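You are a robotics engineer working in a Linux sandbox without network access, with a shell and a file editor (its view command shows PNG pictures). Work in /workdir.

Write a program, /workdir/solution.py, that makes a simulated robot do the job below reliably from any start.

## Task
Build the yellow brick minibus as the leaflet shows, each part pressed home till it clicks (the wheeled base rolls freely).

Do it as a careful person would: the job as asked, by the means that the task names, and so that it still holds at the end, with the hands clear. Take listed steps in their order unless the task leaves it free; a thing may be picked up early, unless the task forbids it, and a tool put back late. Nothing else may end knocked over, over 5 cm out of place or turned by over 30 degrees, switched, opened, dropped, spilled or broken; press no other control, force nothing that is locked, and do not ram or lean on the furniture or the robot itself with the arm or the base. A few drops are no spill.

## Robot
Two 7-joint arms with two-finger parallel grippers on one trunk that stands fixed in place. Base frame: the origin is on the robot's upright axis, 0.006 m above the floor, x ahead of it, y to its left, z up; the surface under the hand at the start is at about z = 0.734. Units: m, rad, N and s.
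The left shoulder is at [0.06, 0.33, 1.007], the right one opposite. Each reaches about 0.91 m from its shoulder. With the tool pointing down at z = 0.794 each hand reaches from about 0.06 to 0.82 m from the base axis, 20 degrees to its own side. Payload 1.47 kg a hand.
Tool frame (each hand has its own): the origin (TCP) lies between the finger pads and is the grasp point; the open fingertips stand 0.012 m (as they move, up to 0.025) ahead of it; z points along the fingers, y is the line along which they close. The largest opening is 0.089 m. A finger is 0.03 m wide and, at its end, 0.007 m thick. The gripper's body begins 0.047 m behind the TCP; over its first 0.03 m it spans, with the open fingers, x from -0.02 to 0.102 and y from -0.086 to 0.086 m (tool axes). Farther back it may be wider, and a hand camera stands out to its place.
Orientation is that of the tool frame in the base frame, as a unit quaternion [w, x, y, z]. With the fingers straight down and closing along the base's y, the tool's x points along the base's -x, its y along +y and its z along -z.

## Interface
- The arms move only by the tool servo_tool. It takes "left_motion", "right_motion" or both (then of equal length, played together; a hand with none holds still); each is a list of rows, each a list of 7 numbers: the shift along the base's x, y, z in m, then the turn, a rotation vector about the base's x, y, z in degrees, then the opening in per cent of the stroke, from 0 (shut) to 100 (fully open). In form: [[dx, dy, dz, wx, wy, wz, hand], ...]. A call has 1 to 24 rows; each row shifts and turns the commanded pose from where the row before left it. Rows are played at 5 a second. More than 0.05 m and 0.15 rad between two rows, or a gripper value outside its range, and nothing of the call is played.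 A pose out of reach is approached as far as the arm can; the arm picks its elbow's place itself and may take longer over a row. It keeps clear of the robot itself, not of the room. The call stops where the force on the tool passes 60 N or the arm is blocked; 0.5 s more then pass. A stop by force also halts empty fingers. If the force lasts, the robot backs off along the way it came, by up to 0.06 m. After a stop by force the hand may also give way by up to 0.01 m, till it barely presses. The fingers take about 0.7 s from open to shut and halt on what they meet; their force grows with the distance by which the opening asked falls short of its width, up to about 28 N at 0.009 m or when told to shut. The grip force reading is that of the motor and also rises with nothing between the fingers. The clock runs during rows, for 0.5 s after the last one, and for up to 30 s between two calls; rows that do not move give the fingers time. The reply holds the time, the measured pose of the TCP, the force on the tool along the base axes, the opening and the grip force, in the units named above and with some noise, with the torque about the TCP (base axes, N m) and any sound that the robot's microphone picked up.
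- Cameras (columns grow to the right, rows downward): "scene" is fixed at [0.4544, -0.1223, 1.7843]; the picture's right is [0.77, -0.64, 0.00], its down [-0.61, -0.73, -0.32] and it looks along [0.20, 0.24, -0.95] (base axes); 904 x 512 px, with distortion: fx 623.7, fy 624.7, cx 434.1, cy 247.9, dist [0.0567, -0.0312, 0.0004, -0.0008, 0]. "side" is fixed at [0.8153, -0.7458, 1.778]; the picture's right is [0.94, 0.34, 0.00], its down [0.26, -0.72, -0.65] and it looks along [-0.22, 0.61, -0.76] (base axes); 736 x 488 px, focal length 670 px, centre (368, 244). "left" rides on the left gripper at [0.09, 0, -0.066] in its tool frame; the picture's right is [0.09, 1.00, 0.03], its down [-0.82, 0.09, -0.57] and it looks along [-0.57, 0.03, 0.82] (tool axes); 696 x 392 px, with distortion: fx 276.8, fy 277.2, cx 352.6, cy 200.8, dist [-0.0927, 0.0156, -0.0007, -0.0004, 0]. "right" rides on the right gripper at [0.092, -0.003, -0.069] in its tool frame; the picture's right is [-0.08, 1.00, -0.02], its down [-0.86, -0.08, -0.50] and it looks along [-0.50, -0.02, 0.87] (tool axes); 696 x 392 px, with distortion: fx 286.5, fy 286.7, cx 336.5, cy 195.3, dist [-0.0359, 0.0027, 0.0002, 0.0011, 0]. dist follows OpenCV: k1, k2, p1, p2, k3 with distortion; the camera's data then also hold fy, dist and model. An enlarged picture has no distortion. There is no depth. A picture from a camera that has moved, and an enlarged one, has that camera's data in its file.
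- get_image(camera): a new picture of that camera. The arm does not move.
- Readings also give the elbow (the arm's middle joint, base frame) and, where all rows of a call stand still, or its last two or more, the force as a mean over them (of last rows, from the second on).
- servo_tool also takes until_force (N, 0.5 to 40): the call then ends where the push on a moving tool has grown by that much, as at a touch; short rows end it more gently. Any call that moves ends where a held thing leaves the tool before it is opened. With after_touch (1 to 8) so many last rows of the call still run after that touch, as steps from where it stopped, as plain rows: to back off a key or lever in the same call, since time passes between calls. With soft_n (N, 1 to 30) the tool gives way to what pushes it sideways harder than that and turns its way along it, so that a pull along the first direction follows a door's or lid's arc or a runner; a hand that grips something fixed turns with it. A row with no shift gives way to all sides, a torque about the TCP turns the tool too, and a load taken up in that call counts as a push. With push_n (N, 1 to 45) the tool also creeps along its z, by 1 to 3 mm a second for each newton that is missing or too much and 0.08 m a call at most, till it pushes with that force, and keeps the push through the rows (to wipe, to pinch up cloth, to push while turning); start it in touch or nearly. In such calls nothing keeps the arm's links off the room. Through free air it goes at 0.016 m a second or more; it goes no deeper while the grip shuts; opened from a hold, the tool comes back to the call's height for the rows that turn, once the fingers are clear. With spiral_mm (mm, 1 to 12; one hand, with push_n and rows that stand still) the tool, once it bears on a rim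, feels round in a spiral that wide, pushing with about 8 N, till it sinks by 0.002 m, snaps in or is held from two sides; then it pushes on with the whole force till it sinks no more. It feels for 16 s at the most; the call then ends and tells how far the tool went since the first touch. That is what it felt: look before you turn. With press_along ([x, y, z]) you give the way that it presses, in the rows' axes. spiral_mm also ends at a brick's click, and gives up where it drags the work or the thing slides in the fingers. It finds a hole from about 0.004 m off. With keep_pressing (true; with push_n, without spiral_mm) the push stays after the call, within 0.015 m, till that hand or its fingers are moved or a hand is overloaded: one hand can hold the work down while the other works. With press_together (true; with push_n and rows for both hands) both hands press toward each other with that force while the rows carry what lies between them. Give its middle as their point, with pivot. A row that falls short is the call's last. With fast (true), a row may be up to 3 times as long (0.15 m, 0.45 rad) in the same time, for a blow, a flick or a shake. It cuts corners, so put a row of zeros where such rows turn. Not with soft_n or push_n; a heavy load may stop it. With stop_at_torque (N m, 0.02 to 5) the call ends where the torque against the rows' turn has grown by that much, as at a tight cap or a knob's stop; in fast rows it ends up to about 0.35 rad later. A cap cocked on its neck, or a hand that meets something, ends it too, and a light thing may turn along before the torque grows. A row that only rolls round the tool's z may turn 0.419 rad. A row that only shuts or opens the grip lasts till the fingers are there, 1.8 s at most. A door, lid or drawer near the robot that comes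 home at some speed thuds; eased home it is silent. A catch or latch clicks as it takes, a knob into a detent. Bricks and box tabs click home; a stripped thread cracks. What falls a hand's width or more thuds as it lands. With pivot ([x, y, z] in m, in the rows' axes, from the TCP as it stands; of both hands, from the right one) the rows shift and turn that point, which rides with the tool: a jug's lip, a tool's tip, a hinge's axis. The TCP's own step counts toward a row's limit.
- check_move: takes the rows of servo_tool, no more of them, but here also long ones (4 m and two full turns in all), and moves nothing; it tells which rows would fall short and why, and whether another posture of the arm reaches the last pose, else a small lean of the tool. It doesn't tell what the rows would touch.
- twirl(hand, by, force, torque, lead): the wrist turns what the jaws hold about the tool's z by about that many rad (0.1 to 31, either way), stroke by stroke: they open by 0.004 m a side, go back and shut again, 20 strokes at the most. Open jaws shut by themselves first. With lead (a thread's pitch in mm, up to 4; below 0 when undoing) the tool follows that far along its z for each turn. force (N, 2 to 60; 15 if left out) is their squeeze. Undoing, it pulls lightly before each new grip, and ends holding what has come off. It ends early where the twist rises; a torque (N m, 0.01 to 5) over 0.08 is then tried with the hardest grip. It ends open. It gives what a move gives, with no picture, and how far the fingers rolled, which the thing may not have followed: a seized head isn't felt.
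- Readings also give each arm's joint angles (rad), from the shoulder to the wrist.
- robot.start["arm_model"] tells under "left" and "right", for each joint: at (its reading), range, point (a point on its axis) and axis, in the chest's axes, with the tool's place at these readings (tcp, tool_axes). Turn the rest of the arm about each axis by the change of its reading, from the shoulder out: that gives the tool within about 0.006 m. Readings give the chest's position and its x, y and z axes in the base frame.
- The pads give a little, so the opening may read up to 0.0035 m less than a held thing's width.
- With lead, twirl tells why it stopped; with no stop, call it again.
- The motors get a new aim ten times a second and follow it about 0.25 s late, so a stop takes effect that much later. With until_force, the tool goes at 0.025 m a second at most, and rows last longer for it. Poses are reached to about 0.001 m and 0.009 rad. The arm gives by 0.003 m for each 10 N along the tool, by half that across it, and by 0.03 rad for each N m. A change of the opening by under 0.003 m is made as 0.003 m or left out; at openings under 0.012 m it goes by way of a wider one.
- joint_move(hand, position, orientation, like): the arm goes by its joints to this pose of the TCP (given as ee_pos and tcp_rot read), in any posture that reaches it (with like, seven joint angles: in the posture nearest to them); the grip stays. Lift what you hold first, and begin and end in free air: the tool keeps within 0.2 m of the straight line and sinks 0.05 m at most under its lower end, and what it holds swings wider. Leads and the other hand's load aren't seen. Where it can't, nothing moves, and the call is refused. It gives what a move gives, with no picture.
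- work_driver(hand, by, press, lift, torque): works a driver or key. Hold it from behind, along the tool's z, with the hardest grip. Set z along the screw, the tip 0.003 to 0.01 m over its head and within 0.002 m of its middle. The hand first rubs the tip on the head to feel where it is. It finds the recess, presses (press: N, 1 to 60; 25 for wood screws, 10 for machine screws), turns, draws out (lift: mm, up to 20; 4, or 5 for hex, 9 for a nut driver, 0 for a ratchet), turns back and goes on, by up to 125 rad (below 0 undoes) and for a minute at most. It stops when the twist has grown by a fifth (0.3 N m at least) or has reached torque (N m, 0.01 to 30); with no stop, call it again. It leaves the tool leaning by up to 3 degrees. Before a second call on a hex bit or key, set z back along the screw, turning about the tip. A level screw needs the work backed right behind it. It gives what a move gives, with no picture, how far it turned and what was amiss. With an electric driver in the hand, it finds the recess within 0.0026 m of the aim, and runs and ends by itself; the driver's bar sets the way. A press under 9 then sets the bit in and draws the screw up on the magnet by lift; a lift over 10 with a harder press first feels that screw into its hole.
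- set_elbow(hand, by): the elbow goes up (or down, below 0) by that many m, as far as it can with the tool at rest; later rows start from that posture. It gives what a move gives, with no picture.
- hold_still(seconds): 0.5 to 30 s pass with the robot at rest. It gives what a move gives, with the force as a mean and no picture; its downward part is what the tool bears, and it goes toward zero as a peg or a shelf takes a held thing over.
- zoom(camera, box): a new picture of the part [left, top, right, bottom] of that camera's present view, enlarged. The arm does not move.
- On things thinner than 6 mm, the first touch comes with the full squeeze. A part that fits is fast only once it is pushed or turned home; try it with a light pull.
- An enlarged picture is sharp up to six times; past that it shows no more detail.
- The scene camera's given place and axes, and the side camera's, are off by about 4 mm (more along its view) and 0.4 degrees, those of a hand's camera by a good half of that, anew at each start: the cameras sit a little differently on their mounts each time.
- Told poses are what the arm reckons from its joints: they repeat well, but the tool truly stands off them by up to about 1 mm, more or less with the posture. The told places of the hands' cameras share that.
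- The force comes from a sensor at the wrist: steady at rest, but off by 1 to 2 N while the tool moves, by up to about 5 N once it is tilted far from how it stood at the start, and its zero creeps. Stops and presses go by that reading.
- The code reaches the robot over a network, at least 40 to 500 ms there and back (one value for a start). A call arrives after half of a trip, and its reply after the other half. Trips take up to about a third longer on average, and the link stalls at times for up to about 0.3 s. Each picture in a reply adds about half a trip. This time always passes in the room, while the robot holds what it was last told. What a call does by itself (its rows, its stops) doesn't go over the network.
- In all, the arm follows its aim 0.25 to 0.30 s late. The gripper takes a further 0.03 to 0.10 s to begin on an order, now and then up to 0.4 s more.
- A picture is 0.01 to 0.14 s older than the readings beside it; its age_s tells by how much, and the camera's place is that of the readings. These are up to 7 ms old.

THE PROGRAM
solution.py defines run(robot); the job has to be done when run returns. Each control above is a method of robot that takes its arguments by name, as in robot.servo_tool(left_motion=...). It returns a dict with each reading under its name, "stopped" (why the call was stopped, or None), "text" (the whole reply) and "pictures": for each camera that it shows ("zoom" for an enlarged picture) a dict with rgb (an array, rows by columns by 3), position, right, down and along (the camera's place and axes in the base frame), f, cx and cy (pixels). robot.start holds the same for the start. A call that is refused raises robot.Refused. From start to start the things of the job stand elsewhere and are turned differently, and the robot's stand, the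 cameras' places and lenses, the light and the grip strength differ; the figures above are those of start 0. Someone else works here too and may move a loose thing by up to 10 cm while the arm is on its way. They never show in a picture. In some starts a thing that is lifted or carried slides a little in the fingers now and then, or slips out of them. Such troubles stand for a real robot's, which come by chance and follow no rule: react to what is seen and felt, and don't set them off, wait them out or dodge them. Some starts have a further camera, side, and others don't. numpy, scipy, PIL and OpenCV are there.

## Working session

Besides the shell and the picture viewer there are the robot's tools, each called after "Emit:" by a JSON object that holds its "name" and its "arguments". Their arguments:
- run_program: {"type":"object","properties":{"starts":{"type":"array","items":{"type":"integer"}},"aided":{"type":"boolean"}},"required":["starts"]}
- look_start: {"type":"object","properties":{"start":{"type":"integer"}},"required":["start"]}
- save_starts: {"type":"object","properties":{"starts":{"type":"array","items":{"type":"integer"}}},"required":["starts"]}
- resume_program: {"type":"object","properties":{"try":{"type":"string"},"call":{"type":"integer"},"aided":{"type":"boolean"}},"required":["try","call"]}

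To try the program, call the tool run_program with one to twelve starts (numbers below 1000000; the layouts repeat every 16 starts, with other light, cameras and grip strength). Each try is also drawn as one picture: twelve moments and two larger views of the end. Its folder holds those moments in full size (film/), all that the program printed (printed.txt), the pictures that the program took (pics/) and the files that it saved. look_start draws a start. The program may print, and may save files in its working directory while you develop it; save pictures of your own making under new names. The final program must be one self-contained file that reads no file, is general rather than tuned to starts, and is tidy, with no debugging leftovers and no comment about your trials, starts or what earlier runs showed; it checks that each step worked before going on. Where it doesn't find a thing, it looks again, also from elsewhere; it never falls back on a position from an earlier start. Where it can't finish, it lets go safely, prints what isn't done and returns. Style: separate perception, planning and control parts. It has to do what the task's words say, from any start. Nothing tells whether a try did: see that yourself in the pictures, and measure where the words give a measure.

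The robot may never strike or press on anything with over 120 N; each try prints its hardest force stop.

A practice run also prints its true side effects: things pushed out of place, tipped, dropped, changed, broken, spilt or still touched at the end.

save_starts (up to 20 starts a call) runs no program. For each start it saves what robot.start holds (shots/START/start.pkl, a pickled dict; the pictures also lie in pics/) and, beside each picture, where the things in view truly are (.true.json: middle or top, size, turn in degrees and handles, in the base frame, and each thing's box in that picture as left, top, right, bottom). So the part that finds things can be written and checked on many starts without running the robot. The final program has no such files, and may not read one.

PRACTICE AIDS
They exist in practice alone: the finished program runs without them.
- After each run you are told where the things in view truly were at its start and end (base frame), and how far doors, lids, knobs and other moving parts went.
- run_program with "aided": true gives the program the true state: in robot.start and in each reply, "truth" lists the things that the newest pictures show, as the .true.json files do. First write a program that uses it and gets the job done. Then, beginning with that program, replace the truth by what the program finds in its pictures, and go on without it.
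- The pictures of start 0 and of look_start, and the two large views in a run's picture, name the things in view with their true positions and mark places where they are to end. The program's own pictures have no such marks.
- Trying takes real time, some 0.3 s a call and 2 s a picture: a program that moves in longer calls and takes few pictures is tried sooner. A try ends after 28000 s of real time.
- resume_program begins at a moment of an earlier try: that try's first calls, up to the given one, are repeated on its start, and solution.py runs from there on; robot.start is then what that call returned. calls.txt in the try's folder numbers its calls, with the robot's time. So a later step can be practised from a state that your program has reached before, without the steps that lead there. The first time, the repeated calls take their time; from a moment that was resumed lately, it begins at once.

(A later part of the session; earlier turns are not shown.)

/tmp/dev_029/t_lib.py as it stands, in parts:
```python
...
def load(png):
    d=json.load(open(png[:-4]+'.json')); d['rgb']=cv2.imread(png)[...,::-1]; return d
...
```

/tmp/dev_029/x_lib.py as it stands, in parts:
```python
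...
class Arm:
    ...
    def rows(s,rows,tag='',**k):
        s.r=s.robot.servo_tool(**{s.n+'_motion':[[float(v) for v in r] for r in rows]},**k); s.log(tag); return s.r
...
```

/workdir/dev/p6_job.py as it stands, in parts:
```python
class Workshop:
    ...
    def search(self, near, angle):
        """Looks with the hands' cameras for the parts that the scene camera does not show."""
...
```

View /workdir/runs/031_start87/film.png

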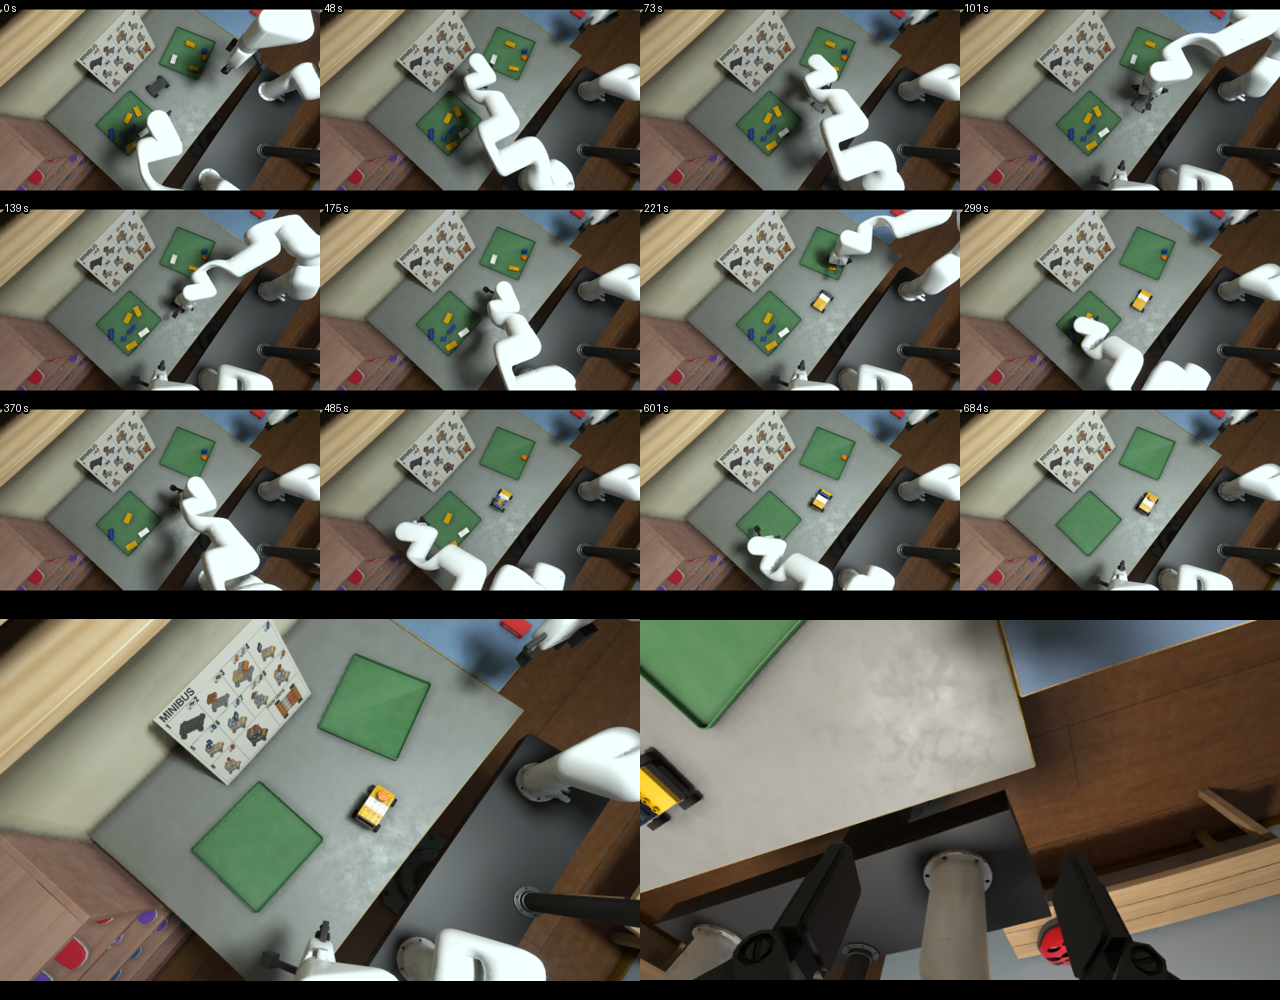

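```bash
cd /workdir && awk '$1>=335 && $1<=500' runs/031_start85/printed.txt | grep -v "detect\|pick\|close" | cut -c1-170 | tr -s ' '
```

```text
335 512 sight q 0.61 0.79 off [0.15 0.39 3.39][ 0.3 -0.1 -0. ] dheld [-0.19 0.15 0.06][ 0. -0. 0.1] bus [415.2 89.9 776.7] h-90.4 t0.2 F [-0.7 -0.2 3.3]
335 512 PRESS 28.0
336 513 press [-1.4 -1.4 -4. -0.2 0.2 0. ] [ 0.3 -0.7 -0.6 0. 0. 0. ] [0.3 0.1 7.9 0.02 0.04 0. ]
337 514 press [-1.2 -0.8 -4. -0.2 0.2 0. ] [-0.1 -1.4 -2.7 0.1 -0.1 -0.1] [ 0.5 0. 10.7 0.04 0.02 0.02]
338 515 press [-0.8 -0.3 -4. -0.2 0.2 0.1] [ 0.1 -0.6 -3.5 -0.2 0.5 0.1] [ 0.7 0. 15.7 -0.02 0.2 -0.09]
339 516 press [-0.8 -0.9 -4. -0.1 -0. -0.1] [ 0. -0.5 -3.7 -0.2 -0. 0.1] [ 0.1 0. 21.4 -0.12 0.15 0.05]
340 517 press [-1. -0.9 -4. -0.2 0.3 -0. ] [-0.1 -1. -5.5 0.1 -0.4 0.1] [ 0.9 0. 24.1 -0.04 -0.03 0.07]
341 518 press [-0.2 -0.1 -2.3 -0.3 0.4 -0. ] [-0.1 -0.5 -7.4 -0.1 0.2 0.1] [ 1.5 0. 23.9 -0.05 -0.04 0.08]
342 519 press [ 5.9 4.4 17. 1.1 -1.3 0.3] [ 0.6 -0.9 -7.6 -0.2 0.4 -0. ] [-1.5 -0.3 0.9 -0.07 0.11 -0.04]
343 519 sight q 0.60 0.77 off [0.1 0.21 0.8 ][-0. 2.8 0.2] dheld [-1.4 0.24 2.22][ 0.5 2.9 -0.1] bus [415.4 89.5 776.9] h-90.4 t0.1 F [-1.5 -0.3 0.9]
347 524 SEATED q 0.70 0.76 [0.37 0.32 0.28][0.2 2.3 0.2] bus [415.7 90.2 777.6] h-90.4 t0.6 white roof brick
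350 529 PRESS 34
351 530 press [-1.1 -1.3 -4. -0.2 0.2 0. ] [ 0. -0.3 0. -0.3 0. -0.1] [1.8 0.1 5.6 0.03 0.01 0. ]
352 531 press [-0.3 -1. -4. 0.1 0.2 0.1] [ 0. -0.2 -0.9 -0.2 0.2 -0.1] [ 0.1 0.2 10.3 -0.04 0.02 0.02]
353 532 ! ['heard: pop, click'] None
353 532 press [-1. -1.1 -4. -0.1 0.1 0.1] [-0.1 0.2 -1.1 0.1 -0.1 -0.1] [ 0.5 0.1 15.1 -0.1 0.04 0.02]
354 532 press [-0.8 -1.4 -4. -0.3 0.2 0.1] [-0.1 -0.5 -1.2 -0.2 -0.2 0.3] [ 1.3 -0. 20.8 -0.15 0.02 -0.03]
355 533 press [-0.4 -1. -4. -0.2 0.3 -0.2] [ 0. 0.3 -1.2 -0.1 0.1 0. ] [ 0.4 0.3 26.6 -0.19 -0.01 -0.04]
356 534 press [-0.9 -1.4 -4. -0.3 0.1 -0. ] [-0.1 -0.1 -1.2 -0. -0.2 -0. ] [-0.3 -0.2 32.3 -0.2 0.06 -0.01]
357 535 press [-0.5 -0.5 -1.5 -0.2 0.2 -0. ] [-0.3 -0.5 -1.1 -0.2 -0.2 -0. ] [ 1. -0.1 33.6 -0.14 0.05 0.01]
358 536 press [ 4.7 7.2 24.4 0.9 -1.5 0.1] [-0.7 -0.4 -0.9 -0.4 -0.1 -0. ] [ 0. -0.2 0.9 0.02 0.01 0.01]
361 539 SEATED q 0.69 0.80 [ 0.46 0.04 -0.25][-0.5 -0.4 -0.1] bus [415.3 88.3 776.9] h-90.4 t0.3 white roof brick
364 545 PRESS 34
365 546 press [-1.1 -1.4 -4. -0.2 0.1 -0. ] [-0.2 -2. -0.3 0.2 -0.2 -0.1] [ 1.2 -0.3 5.5 0.09 0. -0.02]
366 546 press [-0.4 -0. -4. -0.3 0.3 0. ] [-0.3 -0.4 -0.4 0.2 -0.3 -0.1] [ 1. -0.2 11.3 0.1 0.05 -0.03]
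367 547 press [-0.4 -1.1 -4. -0.2 0.4 0. ] [-0.2 0.5 -0.5 0.2 0.1 -0.1] [-0.2 0. 17.3 0.07 0.1 -0.04]
368 548 press [-1. -1.7 -4. -0.3 0.2 0. ] [-0.2 -0.1 -0.5 0.2 -0. -0.1] [ 0.8 -0.4 21.8 0.16 0.04 0. ]
369 549 press [-0.6 -1.4 -4. -0.2 0.2 0.1] [ 0. -1. -0.4 0.2 -0.2 -0.1] [ 1. -0.4 27.4 0.14 0.06 -0.02]
370 550 press [-0.6 -0.8 -4. -0.3 0.4 0. ] [ 0.1 0.7 -0.3 0.2 0.4 -0.1] [-0.4 -0.5 33.8 0.16 0.08 -0.05]
371 551 press [ 4.2 7.1 23.7 1.7 -1.2 -0.3] [-0.3 0. -0.1 0.2 0.3 -0.1] [ 0.6 -0.6 0.5 0.07 0.02 0. ]
374 554 SEATED q 0.69 0.82 [ 0.47 0.12 -0.27][-0.2 -0.4 0.1] bus [415.5 89.1 776.8] h-90.4 t0.3 white roof brick
378 562 SEATED q 0.68 0.72 [-0.04 0.16 0.02][ 0.1 0.2 -0. ] bus [416.2 87.7 777. ] h-90.5 t0.2 white roof brick
381 570 PRESS 34
382 570 press [-1.4 0.9 -4. 0.1 0.2 -0. ] [-0.1 -0.1 -0.1 -0.1 -0.2 -0. ] [-0.2 -0.1 7.4 0.02 0.11 0.01]
383 571 press [-1.4 0.9 -4. 0.2 0.4 0. ] [ 0. 0.3 -0.1 0.1 -0.1 0. ] [-0.7 0. 14. 0.01 0.1 0.03]
384 572 press [-1.7 0.7 -4. 0.1 0.3 0. ] [ 0.1 0.2 -0.1 0. 0. -0.1] [ 0.6 -0.1 20. -0.01 0.07 0. ]
385 573 press [-1.2 0.7 -4. 0.1 0.3 0.1] [ 0. -0.1 -0.2 -0.1 -0.1 -0.1] [-0.4 0. 27. 0. 0.11 -0.02]
386 574 press [-1.6 1. -4. 0.2 0.3 0.1] [ 0.1 -0.7 0. -0.2 0.1 0.2] [-1.6 0. 33.9 -0.02 0.01 -0.04]
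387 575 press [ 7.4 -4.9 20. -1. -1.5 0.1] [-0.2 -0.5 0.1 -0.3 0.1 0.2] [ 0.1 0. 0.5 -0.03 0.04 0.01]
390 578 SEATED q 0.73 0.72 [-0.06 0.01 -0.07][ 0.3 -0.1 0. ] bus [416. 87.5 777. ] h-90.5 t0.2 rear roof brick
398 595 braced 0.7124127979767628 [0.31 1.65 0.49][-0.1 0.04 0.07] [0.6 0.1 7.9]
400 598 PRESS 34
401 599 press [-1.6 0.8 -4. 0.1 0.2 -0. ] [-0.2 -0.2 -0.1 -0.1 -0.4 0.2] [ 1.1 0. 6.3 0.01 -0.09 0. ]
402 600 press [-0.9 0.9 -4. 0.2 0.5 -0.1] [-0.2 0.3 -0.1 -0. -0.5 -0. ] [-1.7 -0.1 14.3 -0.06 -0.04 0. ]
403 600 press [-2.1 0.5 -4. 0.1 0.5 0. ] [ 0. -0.1 -0.2 0.2 -0.2 0. ] [-1.9 -0.2 22. -0.16 -0.05 0.05]
404 601 press [-2.3 0.8 -4. -0.1 0.3 0. ] [ 0. -0.3 -0.3 -0.4 -0.2 -0. ] [ 2. 0.1 26.4 -0.11 -0.17 0.01]
405 602 press [-0.7 1. -4. 0.3 0.3 0. ] [ 0. -0.2 -0.3 -0.3 -0.2 -0. ] [-1.1 -0.2 34.5 -0.2 -0.11 0.01]
406 603 press [ 7.5 -4.2 19.7 -0.9 -1.9 0.1] [-1.4 -0.3 -0.2 -0.2 -0.3 0.5] [ 0.4 -0.1 0.8 0.01 -0.01 0. ]
413 616 SEATED q 0.75 0.72 [-0.04 0.01 -0.05][ 0.3 -0. 0. ] bus [416. 86.8 776.6] h-90.5 t0.2 windscreen
417 623 PRESS 34
418 624 press [-1.4 1.1 -4. 0.1 0.2 0. ] [-0.2 0.8 -0.1 -0.1 -0.2 0. ] [-0.4 0. 6.4 0.02 0.06 0. ]
419 625 press [-1.4 0.4 -4. 0.2 0.4 -0. ] [ 0. -0.2 0. 0. 0. 0. ] [-0.8 0.2 13.5 0. 0.12 0.01]
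420 626 press [-1.7 1.2 -4. 0.1 0.3 0. ] [ 0. 0.2 0. 0.2 -0. 0. ] [ 1.2 -0.1 19.2 0. 0.08 -0.04]
421 627 press [-0.8 0.8 -4. -0. 0.3 -0. ] [ 0.1 -0.7 0. -0.1 0.1 0.1] [-1.9 -0.1 26.8 0.05 0.12 0.02]
422 628 press [-2.2 1.5 -4. 0.3 0.2 -0.1] [ 0. 0.5 -0.2 0.2 -0.1 0.1] [ 0.1 0.1 32.7 -0.01 0.1 -0.04]
423 629 press [ 7.5 -4.5 19.8 -0.5 -1.4 0.2] [-0.1 1. -0.1 0.2 -0. 0.1] [-0.2 0.2 0.4 -0.02 -0.01 0. ]
426 632 SEATED q 0.80 0.72 [-0.04 0.01 0.03][ 0.2 0.2 -0. ] bus [416.1 88.2 776.8] h-90.5 t0.2 bonnet
429 637 ! ['heard: pop'] None
430 640 SETBACK the fingers missed the yellow slope
441 659 SEATED q 0.84 0.73 [-0.07 0.06 0.18][ 0.3 -0.1 -0.2] bus [415.7 100. 776.8] h-90.4 t0.3 bonnet
441 659 SEATED q 0.84 0.73 [-0.15 0.04 -0.4 ][ 0.1 1.8 -0.3] bus [415.7 100. 776.8] h-90.4 t0.3 windscreen
441 659 SEATED q 0.73 0.73 [-0.34 0.05 0. ][ 0.2 0.8 -0.1] bus [415.7 100. 776.8] h-90.4 t0.3 rear roof brick
441 659 SEATED q 0.70 0.73 [-0.17 0.14 -0.03][ 0.3 0.4 -0.2] bus [415.7 100. 776.8] h-90.4 t0.3 white roof brick
441 659 SEATED q 0.09 0.73 [1.9 0.71 3.95][ 0.6 -2.8 -0.4] bus [415.7 100. 776.8] h-90.4 t0.3 front roof brick
443 663 SEATED q 0.69 0.71 [-0.09 0. 0.09][0.2 0. 0.1] bus [416.3 100.6 776.9] h-90.5 t0.2 bonnet
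443 663 SEATED q 0.83 0.71 [0. 0.04 0.35][0. 1.8 0.1] bus [416.3 100.6 776.9] h-90.5 t0.2 windscreen
443 663 SEATED q 0.71 0.71 [-0.07 0.01 0.02][ 0. 0.3 -0. ] bus [416.3 100.6 776.9] h-90.5 t0.2 rear roof brick
443 663 SEATED q 0.67 0.71 [-0.1 0.09 0.21][0.1 0.2 0.1] bus [416.3 100.6 776.9] h-90.5 t0.2 white roof brick
443 663 SEATED q 0.04 0.71 [-0.26 0.58 2.39][-0.6 0.2 -0.9] bus [416.3 100.6 776.9] h-90.5 t0.2 front roof brick
443 663 CHECKED 10 clicks 8 missing []
445 667 SEATED q 0.69 0.69 [-0.05 0.06 0.1 ][0.1 0.1 0. ] bus [416.2 100.1 776.6] h-90.5 t0.2 white roof brick
448 673 PRESS 34
449 674 press [-1.5 0.9 -4. 0.1 0.2 0. ] [-0.1 -0.2 0. -0.1 -0.2 0. ] [-0.3 0.1 6.6 0.02 0.05 0.01]
450 675 press [-1.5 1. -4. 0.2 0.4 0. ] [ 0. -0.4 -0.1 0.1 -0.1 0. ] [-1.4 0.3 13.3 0.02 0.1 0.03]
451 676 press [-2. 1.3 -4. 0.1 0.3 0. ] [ 0.1 0.3 -0.1 -0. 0. 0.2] [ 0.8 0.2 18.4 0.03 0.05 0.06]
452 676 press [-1.2 0.7 -4. 0.1 0.2 -0.1] [ 0. 0.4 -0.1 -0.1 -0.2 0.2] [-0.4 0.1 25.9 0.06 0.1 0.05]
453 677 press [-1.6 0.6 -4. 0.2 0.4 -0.1] [ 0.1 0.1 -0.2 0.1 -0. 0. ] [-0.5 0.1 32.4 0.05 0.01 0.15]
454 678 press [-0.8 0.3 -1.5 -0. 0.1 0.1] [ 0.1 -0.4 -0.2 0.1 -0. 0. ] [-0.9 0.1 34. 0.06 0.04 0.14]
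455 679 press [ 8.7 -5.3 21.3 -0.6 -1.7 0.1] [ 0.6 -1.5 -0.2 0.2 -0. 0. ] [ 0.1 -0.1 -0.2 0.02 0.01 0.01]
458 683 SEATED q 0.74 0.69 [0.02 0.09 0.28][ 0.1 0.5 -0. ] bus [416.5 99.2 776.8] h-90.5 t0.2 rear roof brick
466 700 braced 0.6458078422409939 [0.5 1.15 0.18][0.06 0.05 0.15] [-0. 0.1 7.5]
468 704 PRESS 34
469 704 press [-1.6 0.7 -4. 0.1 0.2 -0. ] [ 0. 0.2 0. -0. -0. 0.5] [-1.3 0.5 7.7 -0.08 0.06 -0.01]
470 705 press [-2.1 0.8 -4. 0.1 0.2 -0.3] [-0.1 0.8 -0.1 -0. -0. 0.2] [ 0.4 0.2 13.5 -0.12 0.02 0.05]
471 706 press [-1.3 0.3 -4. 0. 0.2 -0.1] [-0.2 0.1 0. -0.1 -0.2 0.2] [ 1. 0.3 20.1 -0.11 0. 0.05]
472 707 press [-0.9 0.8 -4. 0.1 0.4 -0.1] [ 0. -0.1 0. -0.1 0.1 -0.3] [-2.2 0.4 27.7 -0.17 0.05 -0.08]
473 708 press [-2.3 0.9 -3.8 0. 0.1 0.2] [-0.2 -0.2 0. -0.2 -0.4 -0.2] [-0.8 0.3 33.8 -0.16 0.07 -0.04]
474 709 press [ 8. -3.7 19.8 -0.6 -1.6 0.2] [-0.2 0.8 -0.1 -0.1 -0.2 0.2] [0. 0.1 1. 0.01 0.05 0. ]
481 721 SEATED q 0.76 0.68 [0.42 0.15 0.29][0.2 1. 0. ] bus [416.2 100. 776.7] h-90.5 t0.2 windscreen
485 728 PRESS 34
486 729 press [-1.3 1. -4. 0.1 0.2 -0. ] [-0.1 0.7 -0.2 -0.2 -0.1 -0. ] [ 0.1 0. 5.9 -0.05 0.08 -0.01]
487 730 press [-1.3 0.5 -4. 0.3 0.3 -0. ] [ 0.1 -0.4 -0.1 -0.2 0. -0. ] [-0.8 0.1 12.8 -0.03 0.11 0. ]
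488 731 ! ['heard: click'] None
488 731 press [-1.8 1.3 -4. 0.3 0.3 0. ] [ 0. -0.1 -0.2 0.1 -0. 0. ] [ 0.7 0. 18.6 -0.06 0.09 0. ]
489 732 press [ 4.3 -2.9 11.8 -0.6 -0.8 0. ] [-0.3 0.5 -0.1 0.1 0.1 0. ] [ 0. 0. 0.5 -0.01 0.03 -0.01]
492 736 SEATED q 0.80 0.72 [-0.05 -0.02 0.06][ 0.1 0.1 -0. ] bus [416.3 98.6 776.7] h-90.4 t0.2 bonnet
496 742 SWING left [415.9 58.7 960. ] h-0.4 t0.2 [0.23, -0.002, 0.419, 2.246, 0.0, 0.883, 0.644]
499 747 SETBACK the fingers missed the yellow slope
```

```bash
cd /workdir && cat runs/0[23]*/printed.txt | grep -o "heard: [^']*" | sort | uniq -c; awk '$1>=560' runs/031_start85/printed.txt | grep -E "heard|SETBACK|STEP|CHECKED|PRESS|is on" | cut -c1-60 | tr -s ' ' | tr '\n' ';'; echo; echo ==83;  awk '($1>=222 && $1<=245) || ($1>=278 && $1<=300)' runs/031_start83/printed.txt | grep -v "detect\|pick\|close" | cut -c1-150 | tr -s ' '
```

```text
    655 heard: click
      3 heard: click, click
      1 heard: click, click, click
      1 heard: click, pop
     22 heard: pop
      4 heard: pop, click
      1 heard: pop, pop
     29 heard: thud
      1 heard: thud, thud, thud, thud
The right floor brick is on.;The left floor brick is on.;The white floor brick is on.;The bonnet is on.;The rear window is on.;The right side window is on.;The left side window is on.;The windscreen is on.;The rear roof brick is on.;The white roof brick is on.;567 846 ! ['heard: pop'] None;568 849 SETBACK the fingers missed the yellow slope;581 884 CHECKED 10 clicks 8 missing [];586 893 PRESS 34;605 922 PRESS 34;623 947 PRESS 34;625 948 ! ['heard: click'] None;636 963 PRESS 54;647 974 STEP 10 front roof brick;670 1009 PRESS 28.0;673 1012 ! ['heard: click'] None;The front roof brick is on.;678 1018 STEP 11 roof light;693 1040 PRESS 28.0;696 1043 ! ['heard: click'] None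;The roof light is on.;707 1062 CHECKED 12 clicks 12 missing [];
==83
224 374 sight q 0.75 0.74 off [-0.16 0.35 7.05][ 0. -0.2 -0.1] dheld [-0.06 -0.04 0.32][0. 0.1 0.2] bus [486.4 7.7 775.3] h-92.0 t0.1 F [0.
226 375 sight q 0.76 0.75 off [ 0.05 -0.07 2.54][ 0. -0.4 0.1] dheld [ 0.47 -0.19 -0.26][-0.2 -0.1 -0.3] bus [486.5 7.8 775.5] h-91.9 t0.1 F 
226 375 PRESS 14.0
227 377 ! ['heard: click'] None
227 377 press [-1.4 -1.1 -4. -0.1 0.1 0. ] [ 0. -1.5 -2.6 0. 0.2 -0.1] [ 1.7 -0.2 3.5 0.03 -0.11 0.01]
228 378 press [ 1.4 0.2 2.5 0. -0.2 -0.3] [ 0.1 -1.9 -2.6 -0.1 0.5 -0. ] [ 0.4 -0.1 1. 0.05 -0.11 -0.01]
229 379 ! ['heard: pop, click'] None
232 383 SEATED q 0.75 0.76 [ 0.17 -0.27 -0.36][-0.7 0. -0.1] bus [486.7 5.7 775.5] h-91.8 t0.3 left side window
232 383 STEP 7 windscreen
240 399 took w 63.5 err [-0.13 0.29 -0.69][-0.03 -0.05 0.29] F [-0.1 0.1 -0.1]
243 405 sight q 0.66 0.72 off [-0.86 -0.04 58.2 ][-0.4 -1.5 0.4] dheld [-0.27 -0.19 0.86][-0.4 0.4 -0.1] bus [486.1 5.7 775. ] h-91.9 t0.4 F 
278 458 press [ 2.1 -1.3 7.1 -0.3 -0.4 0.3] [-0.1 -0.4 -3.1 -0.1 0.2 -0. ] [ 0.4 -0.8 0.7 0. -0.07 -0.06]
282 462 SEATED q 0.73 0.69 [ 0.2 -0.03 -0.34][ 0.1 -0.3 0.2] bus [485.6 6. 775. ] h-92.2 t0.2 rear roof brick
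283 464 ! ['heard: pop'] None
288 473 SEATED q 0.74 0.71 [-0.45 -0.23 -0.85][ 0.1 -0.2 0.1] bus [485.4 5.1 775.5] h-92.2 t0.2 rear roof brick
296 490 braced 0.7181552494946531 [0.05 1.67 1.11][ 0.54 0.39 -0.24] [-0.1 -0.1 7.4]
298 494 PRESS 34
299 495 ! ['heard: click'] None
299 495 press [-1.6 0.9 -4. 0.1 0.2 -0. ] [0.3 0.8 0. 0. 0. 0. ] [ 0.9 -0.5 5.1 0.02 -0.05 -0.01]
300 496 press [ 1.9 -0.1 4. -0.1 -0.2 0. ] [ 0.2 1.3 0.1 -0.1 0.1 0. ] [-0.2 -0.1 0.5 0.04 -0.01 0. ]
```

```bash
cd /workdir && awk '($1>=140 && $1<=182) || ($1>=234 && $1<=248) || ($1>=410 && $1<=432)' runs/031_start87/printed.txt | grep -v "detect\|close" | cut -c1-150 | tr -s ' '
```

```text
140 215 SEATED q 0.69 0.79 [ 0.02 -0.02 0.19][-0. -0.4 -0.1] bus [448.4 49. 770.1] h-89.2 t0.2 white floor brick
140 215 STEP 3 bonnet
140 215 pick right cost 2.5 direct True w 64 open 82 at [ 517.2 -175.1 756.3] h-154.7 t0.0 grasp [ 0. 2.5 20.4] h-90.0 t0.0
142 218 pick right cost 1.9 direct True w 64 open 74 at [ 518.7 -175.5 756.6] h-154.3 t0.0 grasp [ 0. 2.5 13.9] h-90.0 t0.0
146 226 took w 63.6 err [-0.51 0.16 -0.46][-0.26 0.02 0.29] F [ 0.3 0. -0.1]
149 230 sight q 0.71 0.70 off [ 2.87 0.52 38.17][0.3 0.9 0.1] dheld [-0.42 0.03 -0.18][-0. 0.5 -0.1] bus [448.1 48.9 770.3] h-89.3 t0.0 F [0.
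152 233 sight q 0.56 0.78 off [-0.05 -0.3 6.59][ 0.2 0.2 -0.4] dheld [-0.07 0.33 0.09][ 0. -0.2 0.2] bus [448.4 48.8 769.9] h-89.3 t0.2 F 
154 235 sight q 0.56 0.77 off [0.03 0.06 3.38][-0.2 -0.6 0.1] dheld [-0.02 0.09 -0.29][ 0.1 -0.7 0. ] bus [448.8 48.6 770. ] h-89.3 t0.1 F [-0
154 235 PRESS 30.269055377524555
155 236 press [-1.4 -1. -4. -0.2 0.2 0. ] [-0.1 0. -0.2 0. 0. 0. ] [0.6 0.2 9.6 0. 0.01 0. ]
156 236 press [-1. -1. -4. -0.2 0.2 0. ] [ 0.3 0.2 -0.5 -0.2 0.1 -0. ] [-0.2 0. 14.3 0.05 -0.04 0.01]
157 237 ! ['heard: click'] None
157 237 press [-1.6 -1.2 -4. 0. 0.1 0. ] [ 0. -0.5 -3.1 0.2 -0.2 0. ] [ 3.1 0.8 16. 0.15 0.55 0.02]
158 239 press [ 4.9 3.1 10.8 0.8 -0.7 0.1] [-0.1 -0.7 -3. 0.2 -0.1 0.2] [-0.6 0.3 0.1 0.01 -0. 0.06]
162 242 SEATED q 0.17 0.68 [ 0.94 0.13 -1.35][ 0.1 -0.6 0.1] bus [457. 35. 770.] h-85.4 t0.1 bonnet
162 242 SETBACK the yellow slope is not on its studs
175 246 find_bus 0.55472412109375 [455.3 50.4 772.1] h-85.9 t2.3
177 282 SEATED q 0.74 0.75 [-0.23 -0.13 -0.29][-0.2 0.3 -0. ] bus [454.9 50.9 770.9] h-85.6 t0.2 right floor brick
177 282 SEATED q 0.73 0.75 [ 0.23 -0.01 0.35][-0. 0. 0.1] bus [454.9 50.9 770.9] h-85.6 t0.2 left floor brick
177 282 SEATED q 0.70 0.75 [0.13 0. 0.04][-0. -0.4 -0. ] bus [454.9 50.9 770.9] h-85.6 t0.2 white floor brick
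177 282 SEATED q 0.86 0.75 [ 0.13 -0.02 0.07][ 0. -0.4 -0. ] bus [454.9 50.9 770.9] h-85.6 t0.2 bonnet
179 286 SEATED q 0.78 0.76 [ 0. -0.07 -0.05][-0. 0. 0.] bus [454.9 50.5 770.8] h-85.7 t0.1 right floor brick
179 286 SEATED q 0.72 0.76 [0.23 0.14 0.39][ 0. -0.4 0.1] bus [454.9 50.5 770.8] h-85.7 t0.1 left floor brick
179 286 SEATED q 0.71 0.76 [-0.03 0.06 0.13][ 0. -0. -0.] bus [454.9 50.5 770.8] h-85.7 t0.1 white floor brick
179 286 SEATED q 0.81 0.76 [-0.1 0.05 0.11][ 0. -0. 0.] bus [454.9 50.5 770.8] h-85.7 t0.1 bonnet
179 286 CHECKED 3 clicks 4 missing []
179 286 STEP 3 bonnet
181 289 SEATED q 0.88 0.75 [-0.06 0.04 0.1 ][ 0.1 -0.1 -0.1] bus [455.2 50.7 771.1] h-85.6 t0.2 bonnet
181 289 STEP 4 rear window
181 289 pick left cost 2.1 direct True w 64 open 74 at [591.8 373.1 766. ] h93.9 t0.0 grasp [0. 0. 7.8] h-90.0 t0.0
234 364 sight q 0.65 0.64 off [0.49 0.56 7. ][-0.3 0. 0.2] dheld [ 0.14 -0.1 0.02][-0.1 -0.2 -0.3] bus [455.4 50. 771.2] h-85.7 t0.1 F [ 0
236 365 sight q 0.71 0.63 off [ 0.14 -0.56 2.59][0. 0.1 0.2] dheld [-0.51 -0.12 0.04][0.1 0.1 0.1] bus [455.2 50.7 771.3] h-85.8 t0.1 F [1.7 0
236 365 PRESS 14.0
237 366 ! ['heard: click'] None
237 366 press [-0.7 1.1 -4. 0.1 0.2 0. ] [-0.6 1.1 -3.1 0.3 0.2 -0. ] [ 1.7 0.2 3.2 -0.1 -0.11 0.03]
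238 368 press [ 0.4 0.1 2.3 0. -0. 0.2] [-1.1 1.1 -3. 0.4 0.5 -0. ] [-0.4 0.1 0.7 -0.07 -0.06 0.02]
239 369 ! ['heard: pop'] None
242 372 SEATED q 0.74 0.73 [ 0.21 -0.26 -0.48][-0.4 0.3 -0.1] bus [454.1 52. 771.2] h-85.6 t0.1 right side window
245 377 PRESS 24
246 377 press [-1.5 1.1 -4. 0.1 0.2 -0. ] [-0.4 1. -0.3 -0.2 -0.2 0. ] [-0.9 0. 6.3 0.02 -0.04 0. ]
247 378 press [-1.5 0.3 -4. 0.3 0.3 -0. ] [-0.7 0.5 -0.5 -0.2 -0. -0. ] [-1.6 0. 12.4 0.02 0. -0.01]
248 379 press [-1.5 0.6 -4. 0.3 0.2 -0. ] [-0.8 -0.1 -0.9 0. -0.3 0. ] [-1.8 -0.3 19.1 0.06 -0.01 0.03]
413 617 sight q 0.66 0.72 off [0.3 0.22 7.08][ 0.4 -0.2 -0.3] dheld [ 0.66 -0.3 -0.55][0.1 0.1 0.1] bus [456.4 49.8 771.4] h-85.9 t0.2 F [ 0. 
415 618 sight q 0.67 0.74 off [ 0.12 -0.1 3.4 ][0.2 0.1 0.2] dheld [-0.33 0.3 0.55][-0.1 0.1 -0. ] bus [456. 50.5 770.7] h-85.8 t0.3 F [0.
415 618 PRESS 28.0
416 619 press [-1.2 1.1 -4. 0.1 0.2 -0. ] [ 0.1 0.4 -0.5 -0. 0.5 -0.1] [ 0.9 0.2 8.4 0.03 0.03 -0.02]
417 620 ! ['heard: click'] None
417 620 press [-1. 0.8 -4. 0.1 -0.1 0. ] [-0.2 0.7 -3.2 -0.1 0.2 -0.1] [ 1.4 0.1 8.9 -0.05 0.26 0.06]
418 621 press [ 2.6 -1.6 6.7 -0.2 -0.2 0.1] [-0.4 0.7 -3.2 0.1 0.1 -0.1] [ 0. 0.1 0.9 0. -0.05 0.03]
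420 624 ! ['heard: pop'] None
422 626 SEATED q 0.74 0.68 [-0.24 0.05 0.01][0.2 0.1 0.2] bus [414.2 47.5 771.1] h-87.1 t0.3 front roof brick
425 634 ! ['heard: click'] stopped in row 10 (left hand): the force on the tool changed by as much as was asked; the commanded pose now lies on t
425 634 PRESS 34
426 635 press [0. 0. 0. 0. 0. 0.] [ 0. -0.1 0. 0. 0. 0. ] [-0.2 0. 0.4 0. -0.02 0. ]
429 638 SEATED q 0.76 0.76 [-0.34 0.06 0.26][0. 0. 0.] bus [414. 47.4 770.9] h-87.0 t0.2 front roof brick
429 638 STEP 11 roof light
429 638 pick right cost 1.0 direct True w 32 open 50 at [ 507.5 -275.9 756.9] h6.8 t0.0 grasp [ 0. 0. 21.5] h0.0 t0.0
```

```bash
cd /workdir/dev && python3 lg.py 31:87 157 162 | cut -c1-150;  python3 lg.py 31:87 237 241 | cut -c1-150; python3 lg.py 31:87 417 422 | cut -c1-150; python3 lg.py 31:83 227 231 | cut -c1-150;  python3 lg.py 31:83 281 285 | cut -c1-150; cat lg.py; ls ../runs/031_start87/film; python3 ov.py 31:87 415 422 154 162 -r
```

```text
157 237.3 servo r 1 [-0.002 -0.001 -0.004] -> [ 0.449 -0.002  0.799] a51 L-0 0.0636 [3.3, 0.7, 16.1]  click 
158 238.6 servo r 3 [0.005 0.003 0.011] -> [ 0.449 -0.002  0.799] a51 L-0 0.0636 [-0.4, 0.2, 0.2]   
159 239.6 servo r 1 [0. 0. 0.] -> [ 0.449 -0.003  0.799] a51 L-0 0.0677 [-0.1, 0.1, -0.6]   
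160 241.3 servo r 5 [0.    0.    0.055] -> [ 0.45  -0.003  0.855] a51 L-0 0.0677 [0.2, 0.0, -0.2]   
161 242.3 servo r 1 [0. 0. 0.] -> [ 0.45  -0.003  0.855] a51 L-0 0.0884 [0.1, -0.2, 0.3]   
162 zoom {'camera': 'right', 'box': [262, 0, 462, 226]}
237 366.4 servo l 1 [-0.001  0.001 -0.004] -> [0.429 0.066 0.825] a40 L-0 0.0316 [1.7, 0.7, 3.5]  click 
238 367.7 servo l 3 [0.    0.    0.002] -> [0.428 0.066 0.825] a40 L-1 0.0316 [-0.4, 0.6, 1.0]   
239 368.7 servo l 1 [0. 0. 0.] -> [0.428 0.066 0.825] a40 L-1 0.0356 [0.2, 0.8, 0.3]  pop 
240 370.4 servo l 5 [0.    0.    0.055] -> [0.428 0.066 0.881] a40 L-1 0.0356 [0.3, 0.7, 0.3]   
241 371.6 servo l 1 [0. 0. 0.] -> [0.429 0.066 0.881] a40 L-1 0.0888 [0.1, 0.7, 0.3]   
417 620.2 servo l 1 [-0.001  0.001 -0.004] -> [0.459 0.021 0.856] a-48 L-1 0.0636 [1.6, 1.1, 8.8]  click 
418 621.4 servo l 3 [ 0.003 -0.002  0.007] -> [0.458 0.021 0.856] a-48 L-1 0.0636 [0.2, 1.1, 0.8]   
419 622.9 servo l 1 [0. 0. 0.] -> [0.458 0.021 0.856] a-48 L-1 0.068 [-0.5, 0.9, 0.2]   
420 624.5 servo l 5 [0.    0.    0.055] -> [0.459 0.021 0.912] a-48 L-1 0.068 [0.2, 0.9, 0.0]  pop 
421 625.5 servo l 1 [0. 0. 0.] -> [0.459 0.021 0.912] a-48 L-1 0.0888 [0.3, 0.9, 0.1]   
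422 zoom {'camera': 'left', 'box': [270, 82, 413, 337]}
227 376.8 servo r 1 [-0.001 -0.001 -0.004] -> [0.511 0.022 0.847] a-40 L-0 0.0317 [1.7, 0.1, 3.8]  click 
228 378.1 servo r 3 [0.001 0.    0.003] -> [0.511 0.021 0.847] a-40 L-0 0.0317 [0.4, 0.2, 1.3]   
229 379.3 servo r 1 [0. 0. 0.] -> [0.511 0.021 0.846] a-40 L-0 0.0356 [-0.4, 0.2, -0.1]  pop, click 
230 381.1 servo r 5 [0.    0.    0.055] -> [0.512 0.022 0.902] a-40 L-0 0.0356 [-0.2, 0.2, 0.0]   
231 382.6 servo r 1 [0. 0. 0.] -> [0.511 0.021 0.902] a-40 L-0 0.0884 [-0.2, 0.3, 0.1]   
281 462.0 servo l 1 [0. 0. 0.] -> [0.487 0.069 0.917] a119 L-0 0.0884 [0.9, 0.0, -0.3]   
282 zoom {'camera': 'left', 'box': [295, 161, 417, 317]}
283 463.9 servo r 3 [ 0.002 -0.     0.005] -> [ 0.485 -0.03   0.864] a-38 L-0 0.0 [0.1, 0.3, 0.6]  pop 
284 465.6 servo r 5 [0.   0.   0.03] -> [ 0.485 -0.03   0.894] a-37 L-0 0.0 [-0.3, 0.2, -0.1]   
285 466.8 servo r 2 [0.    0.    0.075] -> [ 0.484 -0.03   0.969] a-38 L0 0.0 [-0.2, 0.0, 0.4]   
"""lg.py RUN:START a b: calls a..b"""
import sys; A=sys.argv[1:]; sys.argv=['x']
from ov import *
np.set_printoptions(precision=3,suppress=True,linewidth=200)
start,log,fits,files=getlog(rundir(A[0]))
for j in range(int(A[1])-1,int(A[2])):
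    n,k,r=log[j]
    if not isinstance(r,dict): print(j+1,n,'REFUSED',r,{a:np.round(b,3).tolist() if not isinstance(b,str) else b for a,b in k.items()}); continue
    s=[x for x in k if 'motion' in x]; sd=s[0].split('_')[0] if s else k.get('hand')
    if not sd: print(j+1,n,k); continue
    w,x,y,z=r[sd+'_tcp_rot']; T=pose(r[sd+'_ee_pos'],Rotation.from_quat([x,y,z,w]).as_matrix())
    print(j+1,r['time_s'],n[:5],sd[0],len(k[s[0]]) if s else '',np.sum(k[s[0]],0)[:3] if s else '','->',T[:3,3],f'a{wrist_angle(SH[sd],T)/DEG:.0f} L{lean_of(T)/DEG:.0f}',r[sd+'_grip_width'],r[sd+'_force'],np.round(r[sd+'_joint angles'],2).tolist() if '-j' in A else '',r.get('heard') or '',(r.get('stopped') or '')[:200])
00_0s.png
01_48s.png
02_73s.png
03_101s.png
04_139s.png
05_175s.png
06_221s.png
07_299s.png
08_370s.png
09_485s.png
10_601s.png
11_684s.png
```

View /workdir/pics/m.png

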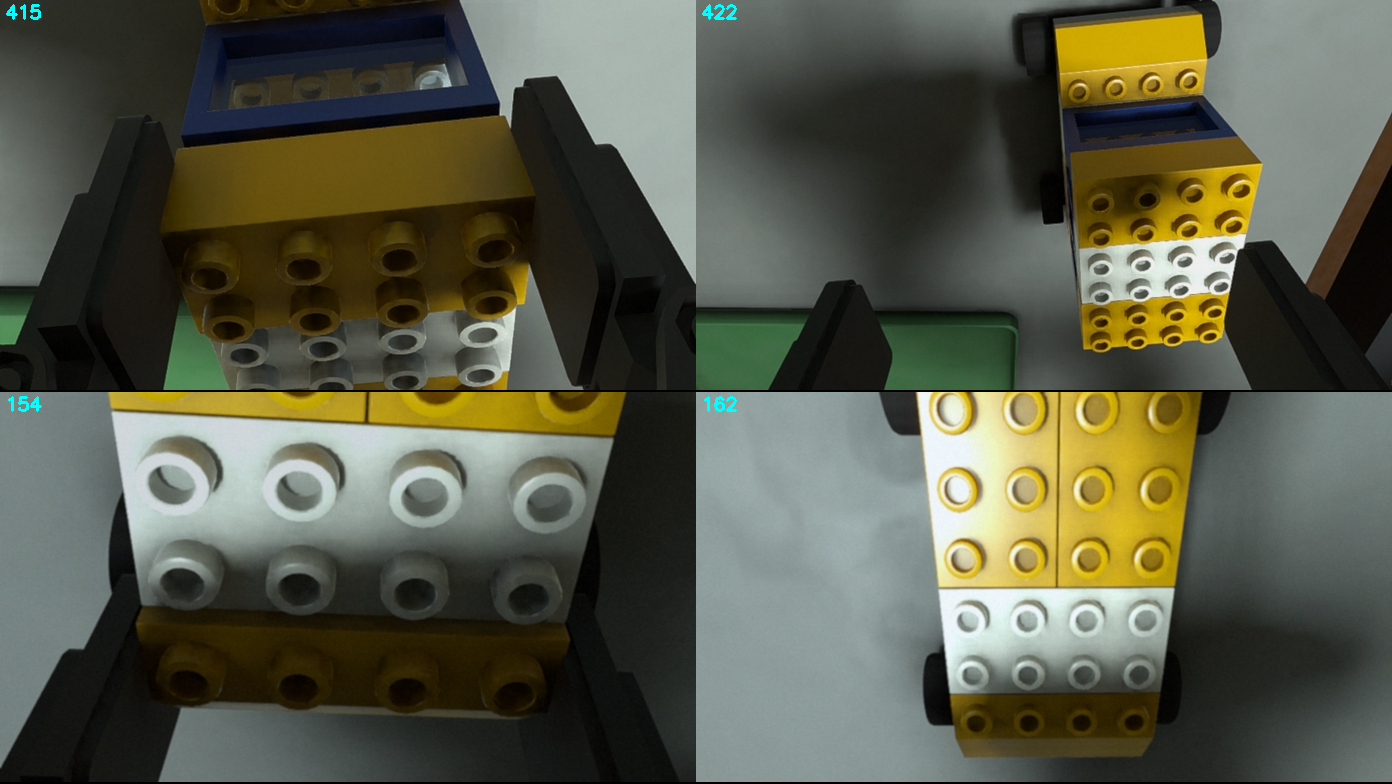

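```bash
cd /workdir/dev && cat > s5.py <<'EOF'
import re,glob,sys,numpy as np,pickle
n=0; pops={}
for d in sorted(sum([glob.glob(f'/workdir/runs/{int(a):03d}_start*') for a in sys.argv[1:]],[])):
    last=None; step=None; log=pickle.load(open(d+'/log.pkl','rb'))[1]
    for l in open(d+'/printed.txt'):
        m=re.search(r'STEP (\d+)',l); step=m[1] if m else step
        m=re.search(r'bus \[([^\]]*)\] h(\S+)',l)
        if 'heard' in l and 'pop' in l:
            c=int(l.split()[0]); k=log[c-1][1]; rows=np.array([v for a,v in k.items() if 'motion' in a][0]) if log[c-1][0]=='servo_tool' else None
            print('   pop',d[-11:],c,'S'+step, None if rows is None else (len(rows),(rows[:,:3].sum(0)*1000).round().tolist(),round(rows[0,6]*.887),k.get('until_force')))
        if not m or 'DROP' in l: continue
        b=np.r_[np.array(m[1].split(),float)[:2],float(m[2])]
        if ' sight ' in l: last=(int(l.split()[0]),b)
        elif 'SEATED' in l and last:
            dd=b-last[1]; n+=1
            if (abs(dd[0])>2.2 or abs(dd[1])>6 or abs(dd[2])>1.5) and int(l.split()[0])-last[0]<16: print(d[-11:],l.split()[0],'S'+step,dd.round(1))
            last=None
print(n)
EOF
python3 s5.py 27 28 29 30 31
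```

```text
   pop 027_start53 77 S0 (3, [5.0, 6.0, 16.0], 0, None)
027_start54 308 S6 [ 0.2 -9.8  0.1]
027_start55 393 S9 [-2.6  2.6  0.5]
027_start55 426 S10 [-2.5  0.7 -0.1]
027_start56 182 S4 [-2.6  2.   0. ]
   pop 027_start57 185 S4 (1, [0.0, 0.0, 0.0], 68, None)
   pop 027_start57 355 S9 (1, [-1.0, -1.0, -4.0], 0, None)
   pop 027_start57 356 S9 (1, [-1.0, -1.0, -4.0], 0, None)
027_start59 185 S3 [ 2.7 -2.3  1. ]
   pop 027_start59 362 S9 (3, [-1.0, -1.0, -6.0], 0, 8)
028_start63 134 S2 [ 3.1 -0.2 -0.2]
   pop 028_start63 218 S5 (1, [0.0, 0.0, 0.0], 36, None)
   pop 028_start65 351 S9 (1, [-1.0, 1.0, -4.0], 0, None)
   pop 028_start65 353 S9 (1, [-1.0, 1.0, -4.0], 0, None)
   pop 028_start65 354 S9 (3, [3.0, -1.0, 6.0], 0, None)
028_start66 467 S9 [-5.7  2.7 -0.4]
   pop 029_start67 370 S6 (5, [0.0, 0.0, 107.0], 0, None)
   pop 029_start67 414 S6 (1, [0.0, 0.0, 0.0], 36, None)
   pop 029_start69 545 S9 (1, [-1.0, 1.0, -4.0], 0, None)
   pop 029_start69 547 S9 (3, [6.0, -6.0, 16.0], 0, None)
029_start72 310 S3 [-1.   0.9  2.3]
   pop 029_start72 931 S9 (1, [-2.0, 1.0, -4.0], 0, None)
   pop 030_start74 263 S5 (1, [0.0, 0.0, 0.0], 36, None)
030_start78 217 S3 [ 2.8 -1.4  1.1]
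031_start80 388 S10 [ 2.3  1.6 -0.3]
031_start82 250 S6 [2.6 0.6 0.5]
   pop 031_start83 229 S6 (1, [0.0, 0.0, 0.0], 36, None)
   pop 031_start83 283 S8 (3, [2.0, -0.0, 5.0], 0, None)
   pop 031_start85 353 S9 (1, [-1.0, -1.0, -4.0], 0, None)
   pop 031_start85 429 S9 (2, [-1.0, 1.0, -59.0], 0, None)
   pop 031_start85 567 S9 (2, [-0.0, 1.0, -58.0], 0, None)
031_start87 162 S3 [  8.2 -13.6   3.9]
   pop 031_start87 239 S5 (1, [0.0, 0.0, 0.0], 36, None)
031_start87 399 S9 [ 2.2  1.7 -0.2]
   pop 031_start87 420 S10 (5, [0.0, 0.0, 55.0], 68, None)
031_start87 422 S10 [-41.8  -3.   -1.3]
419
```

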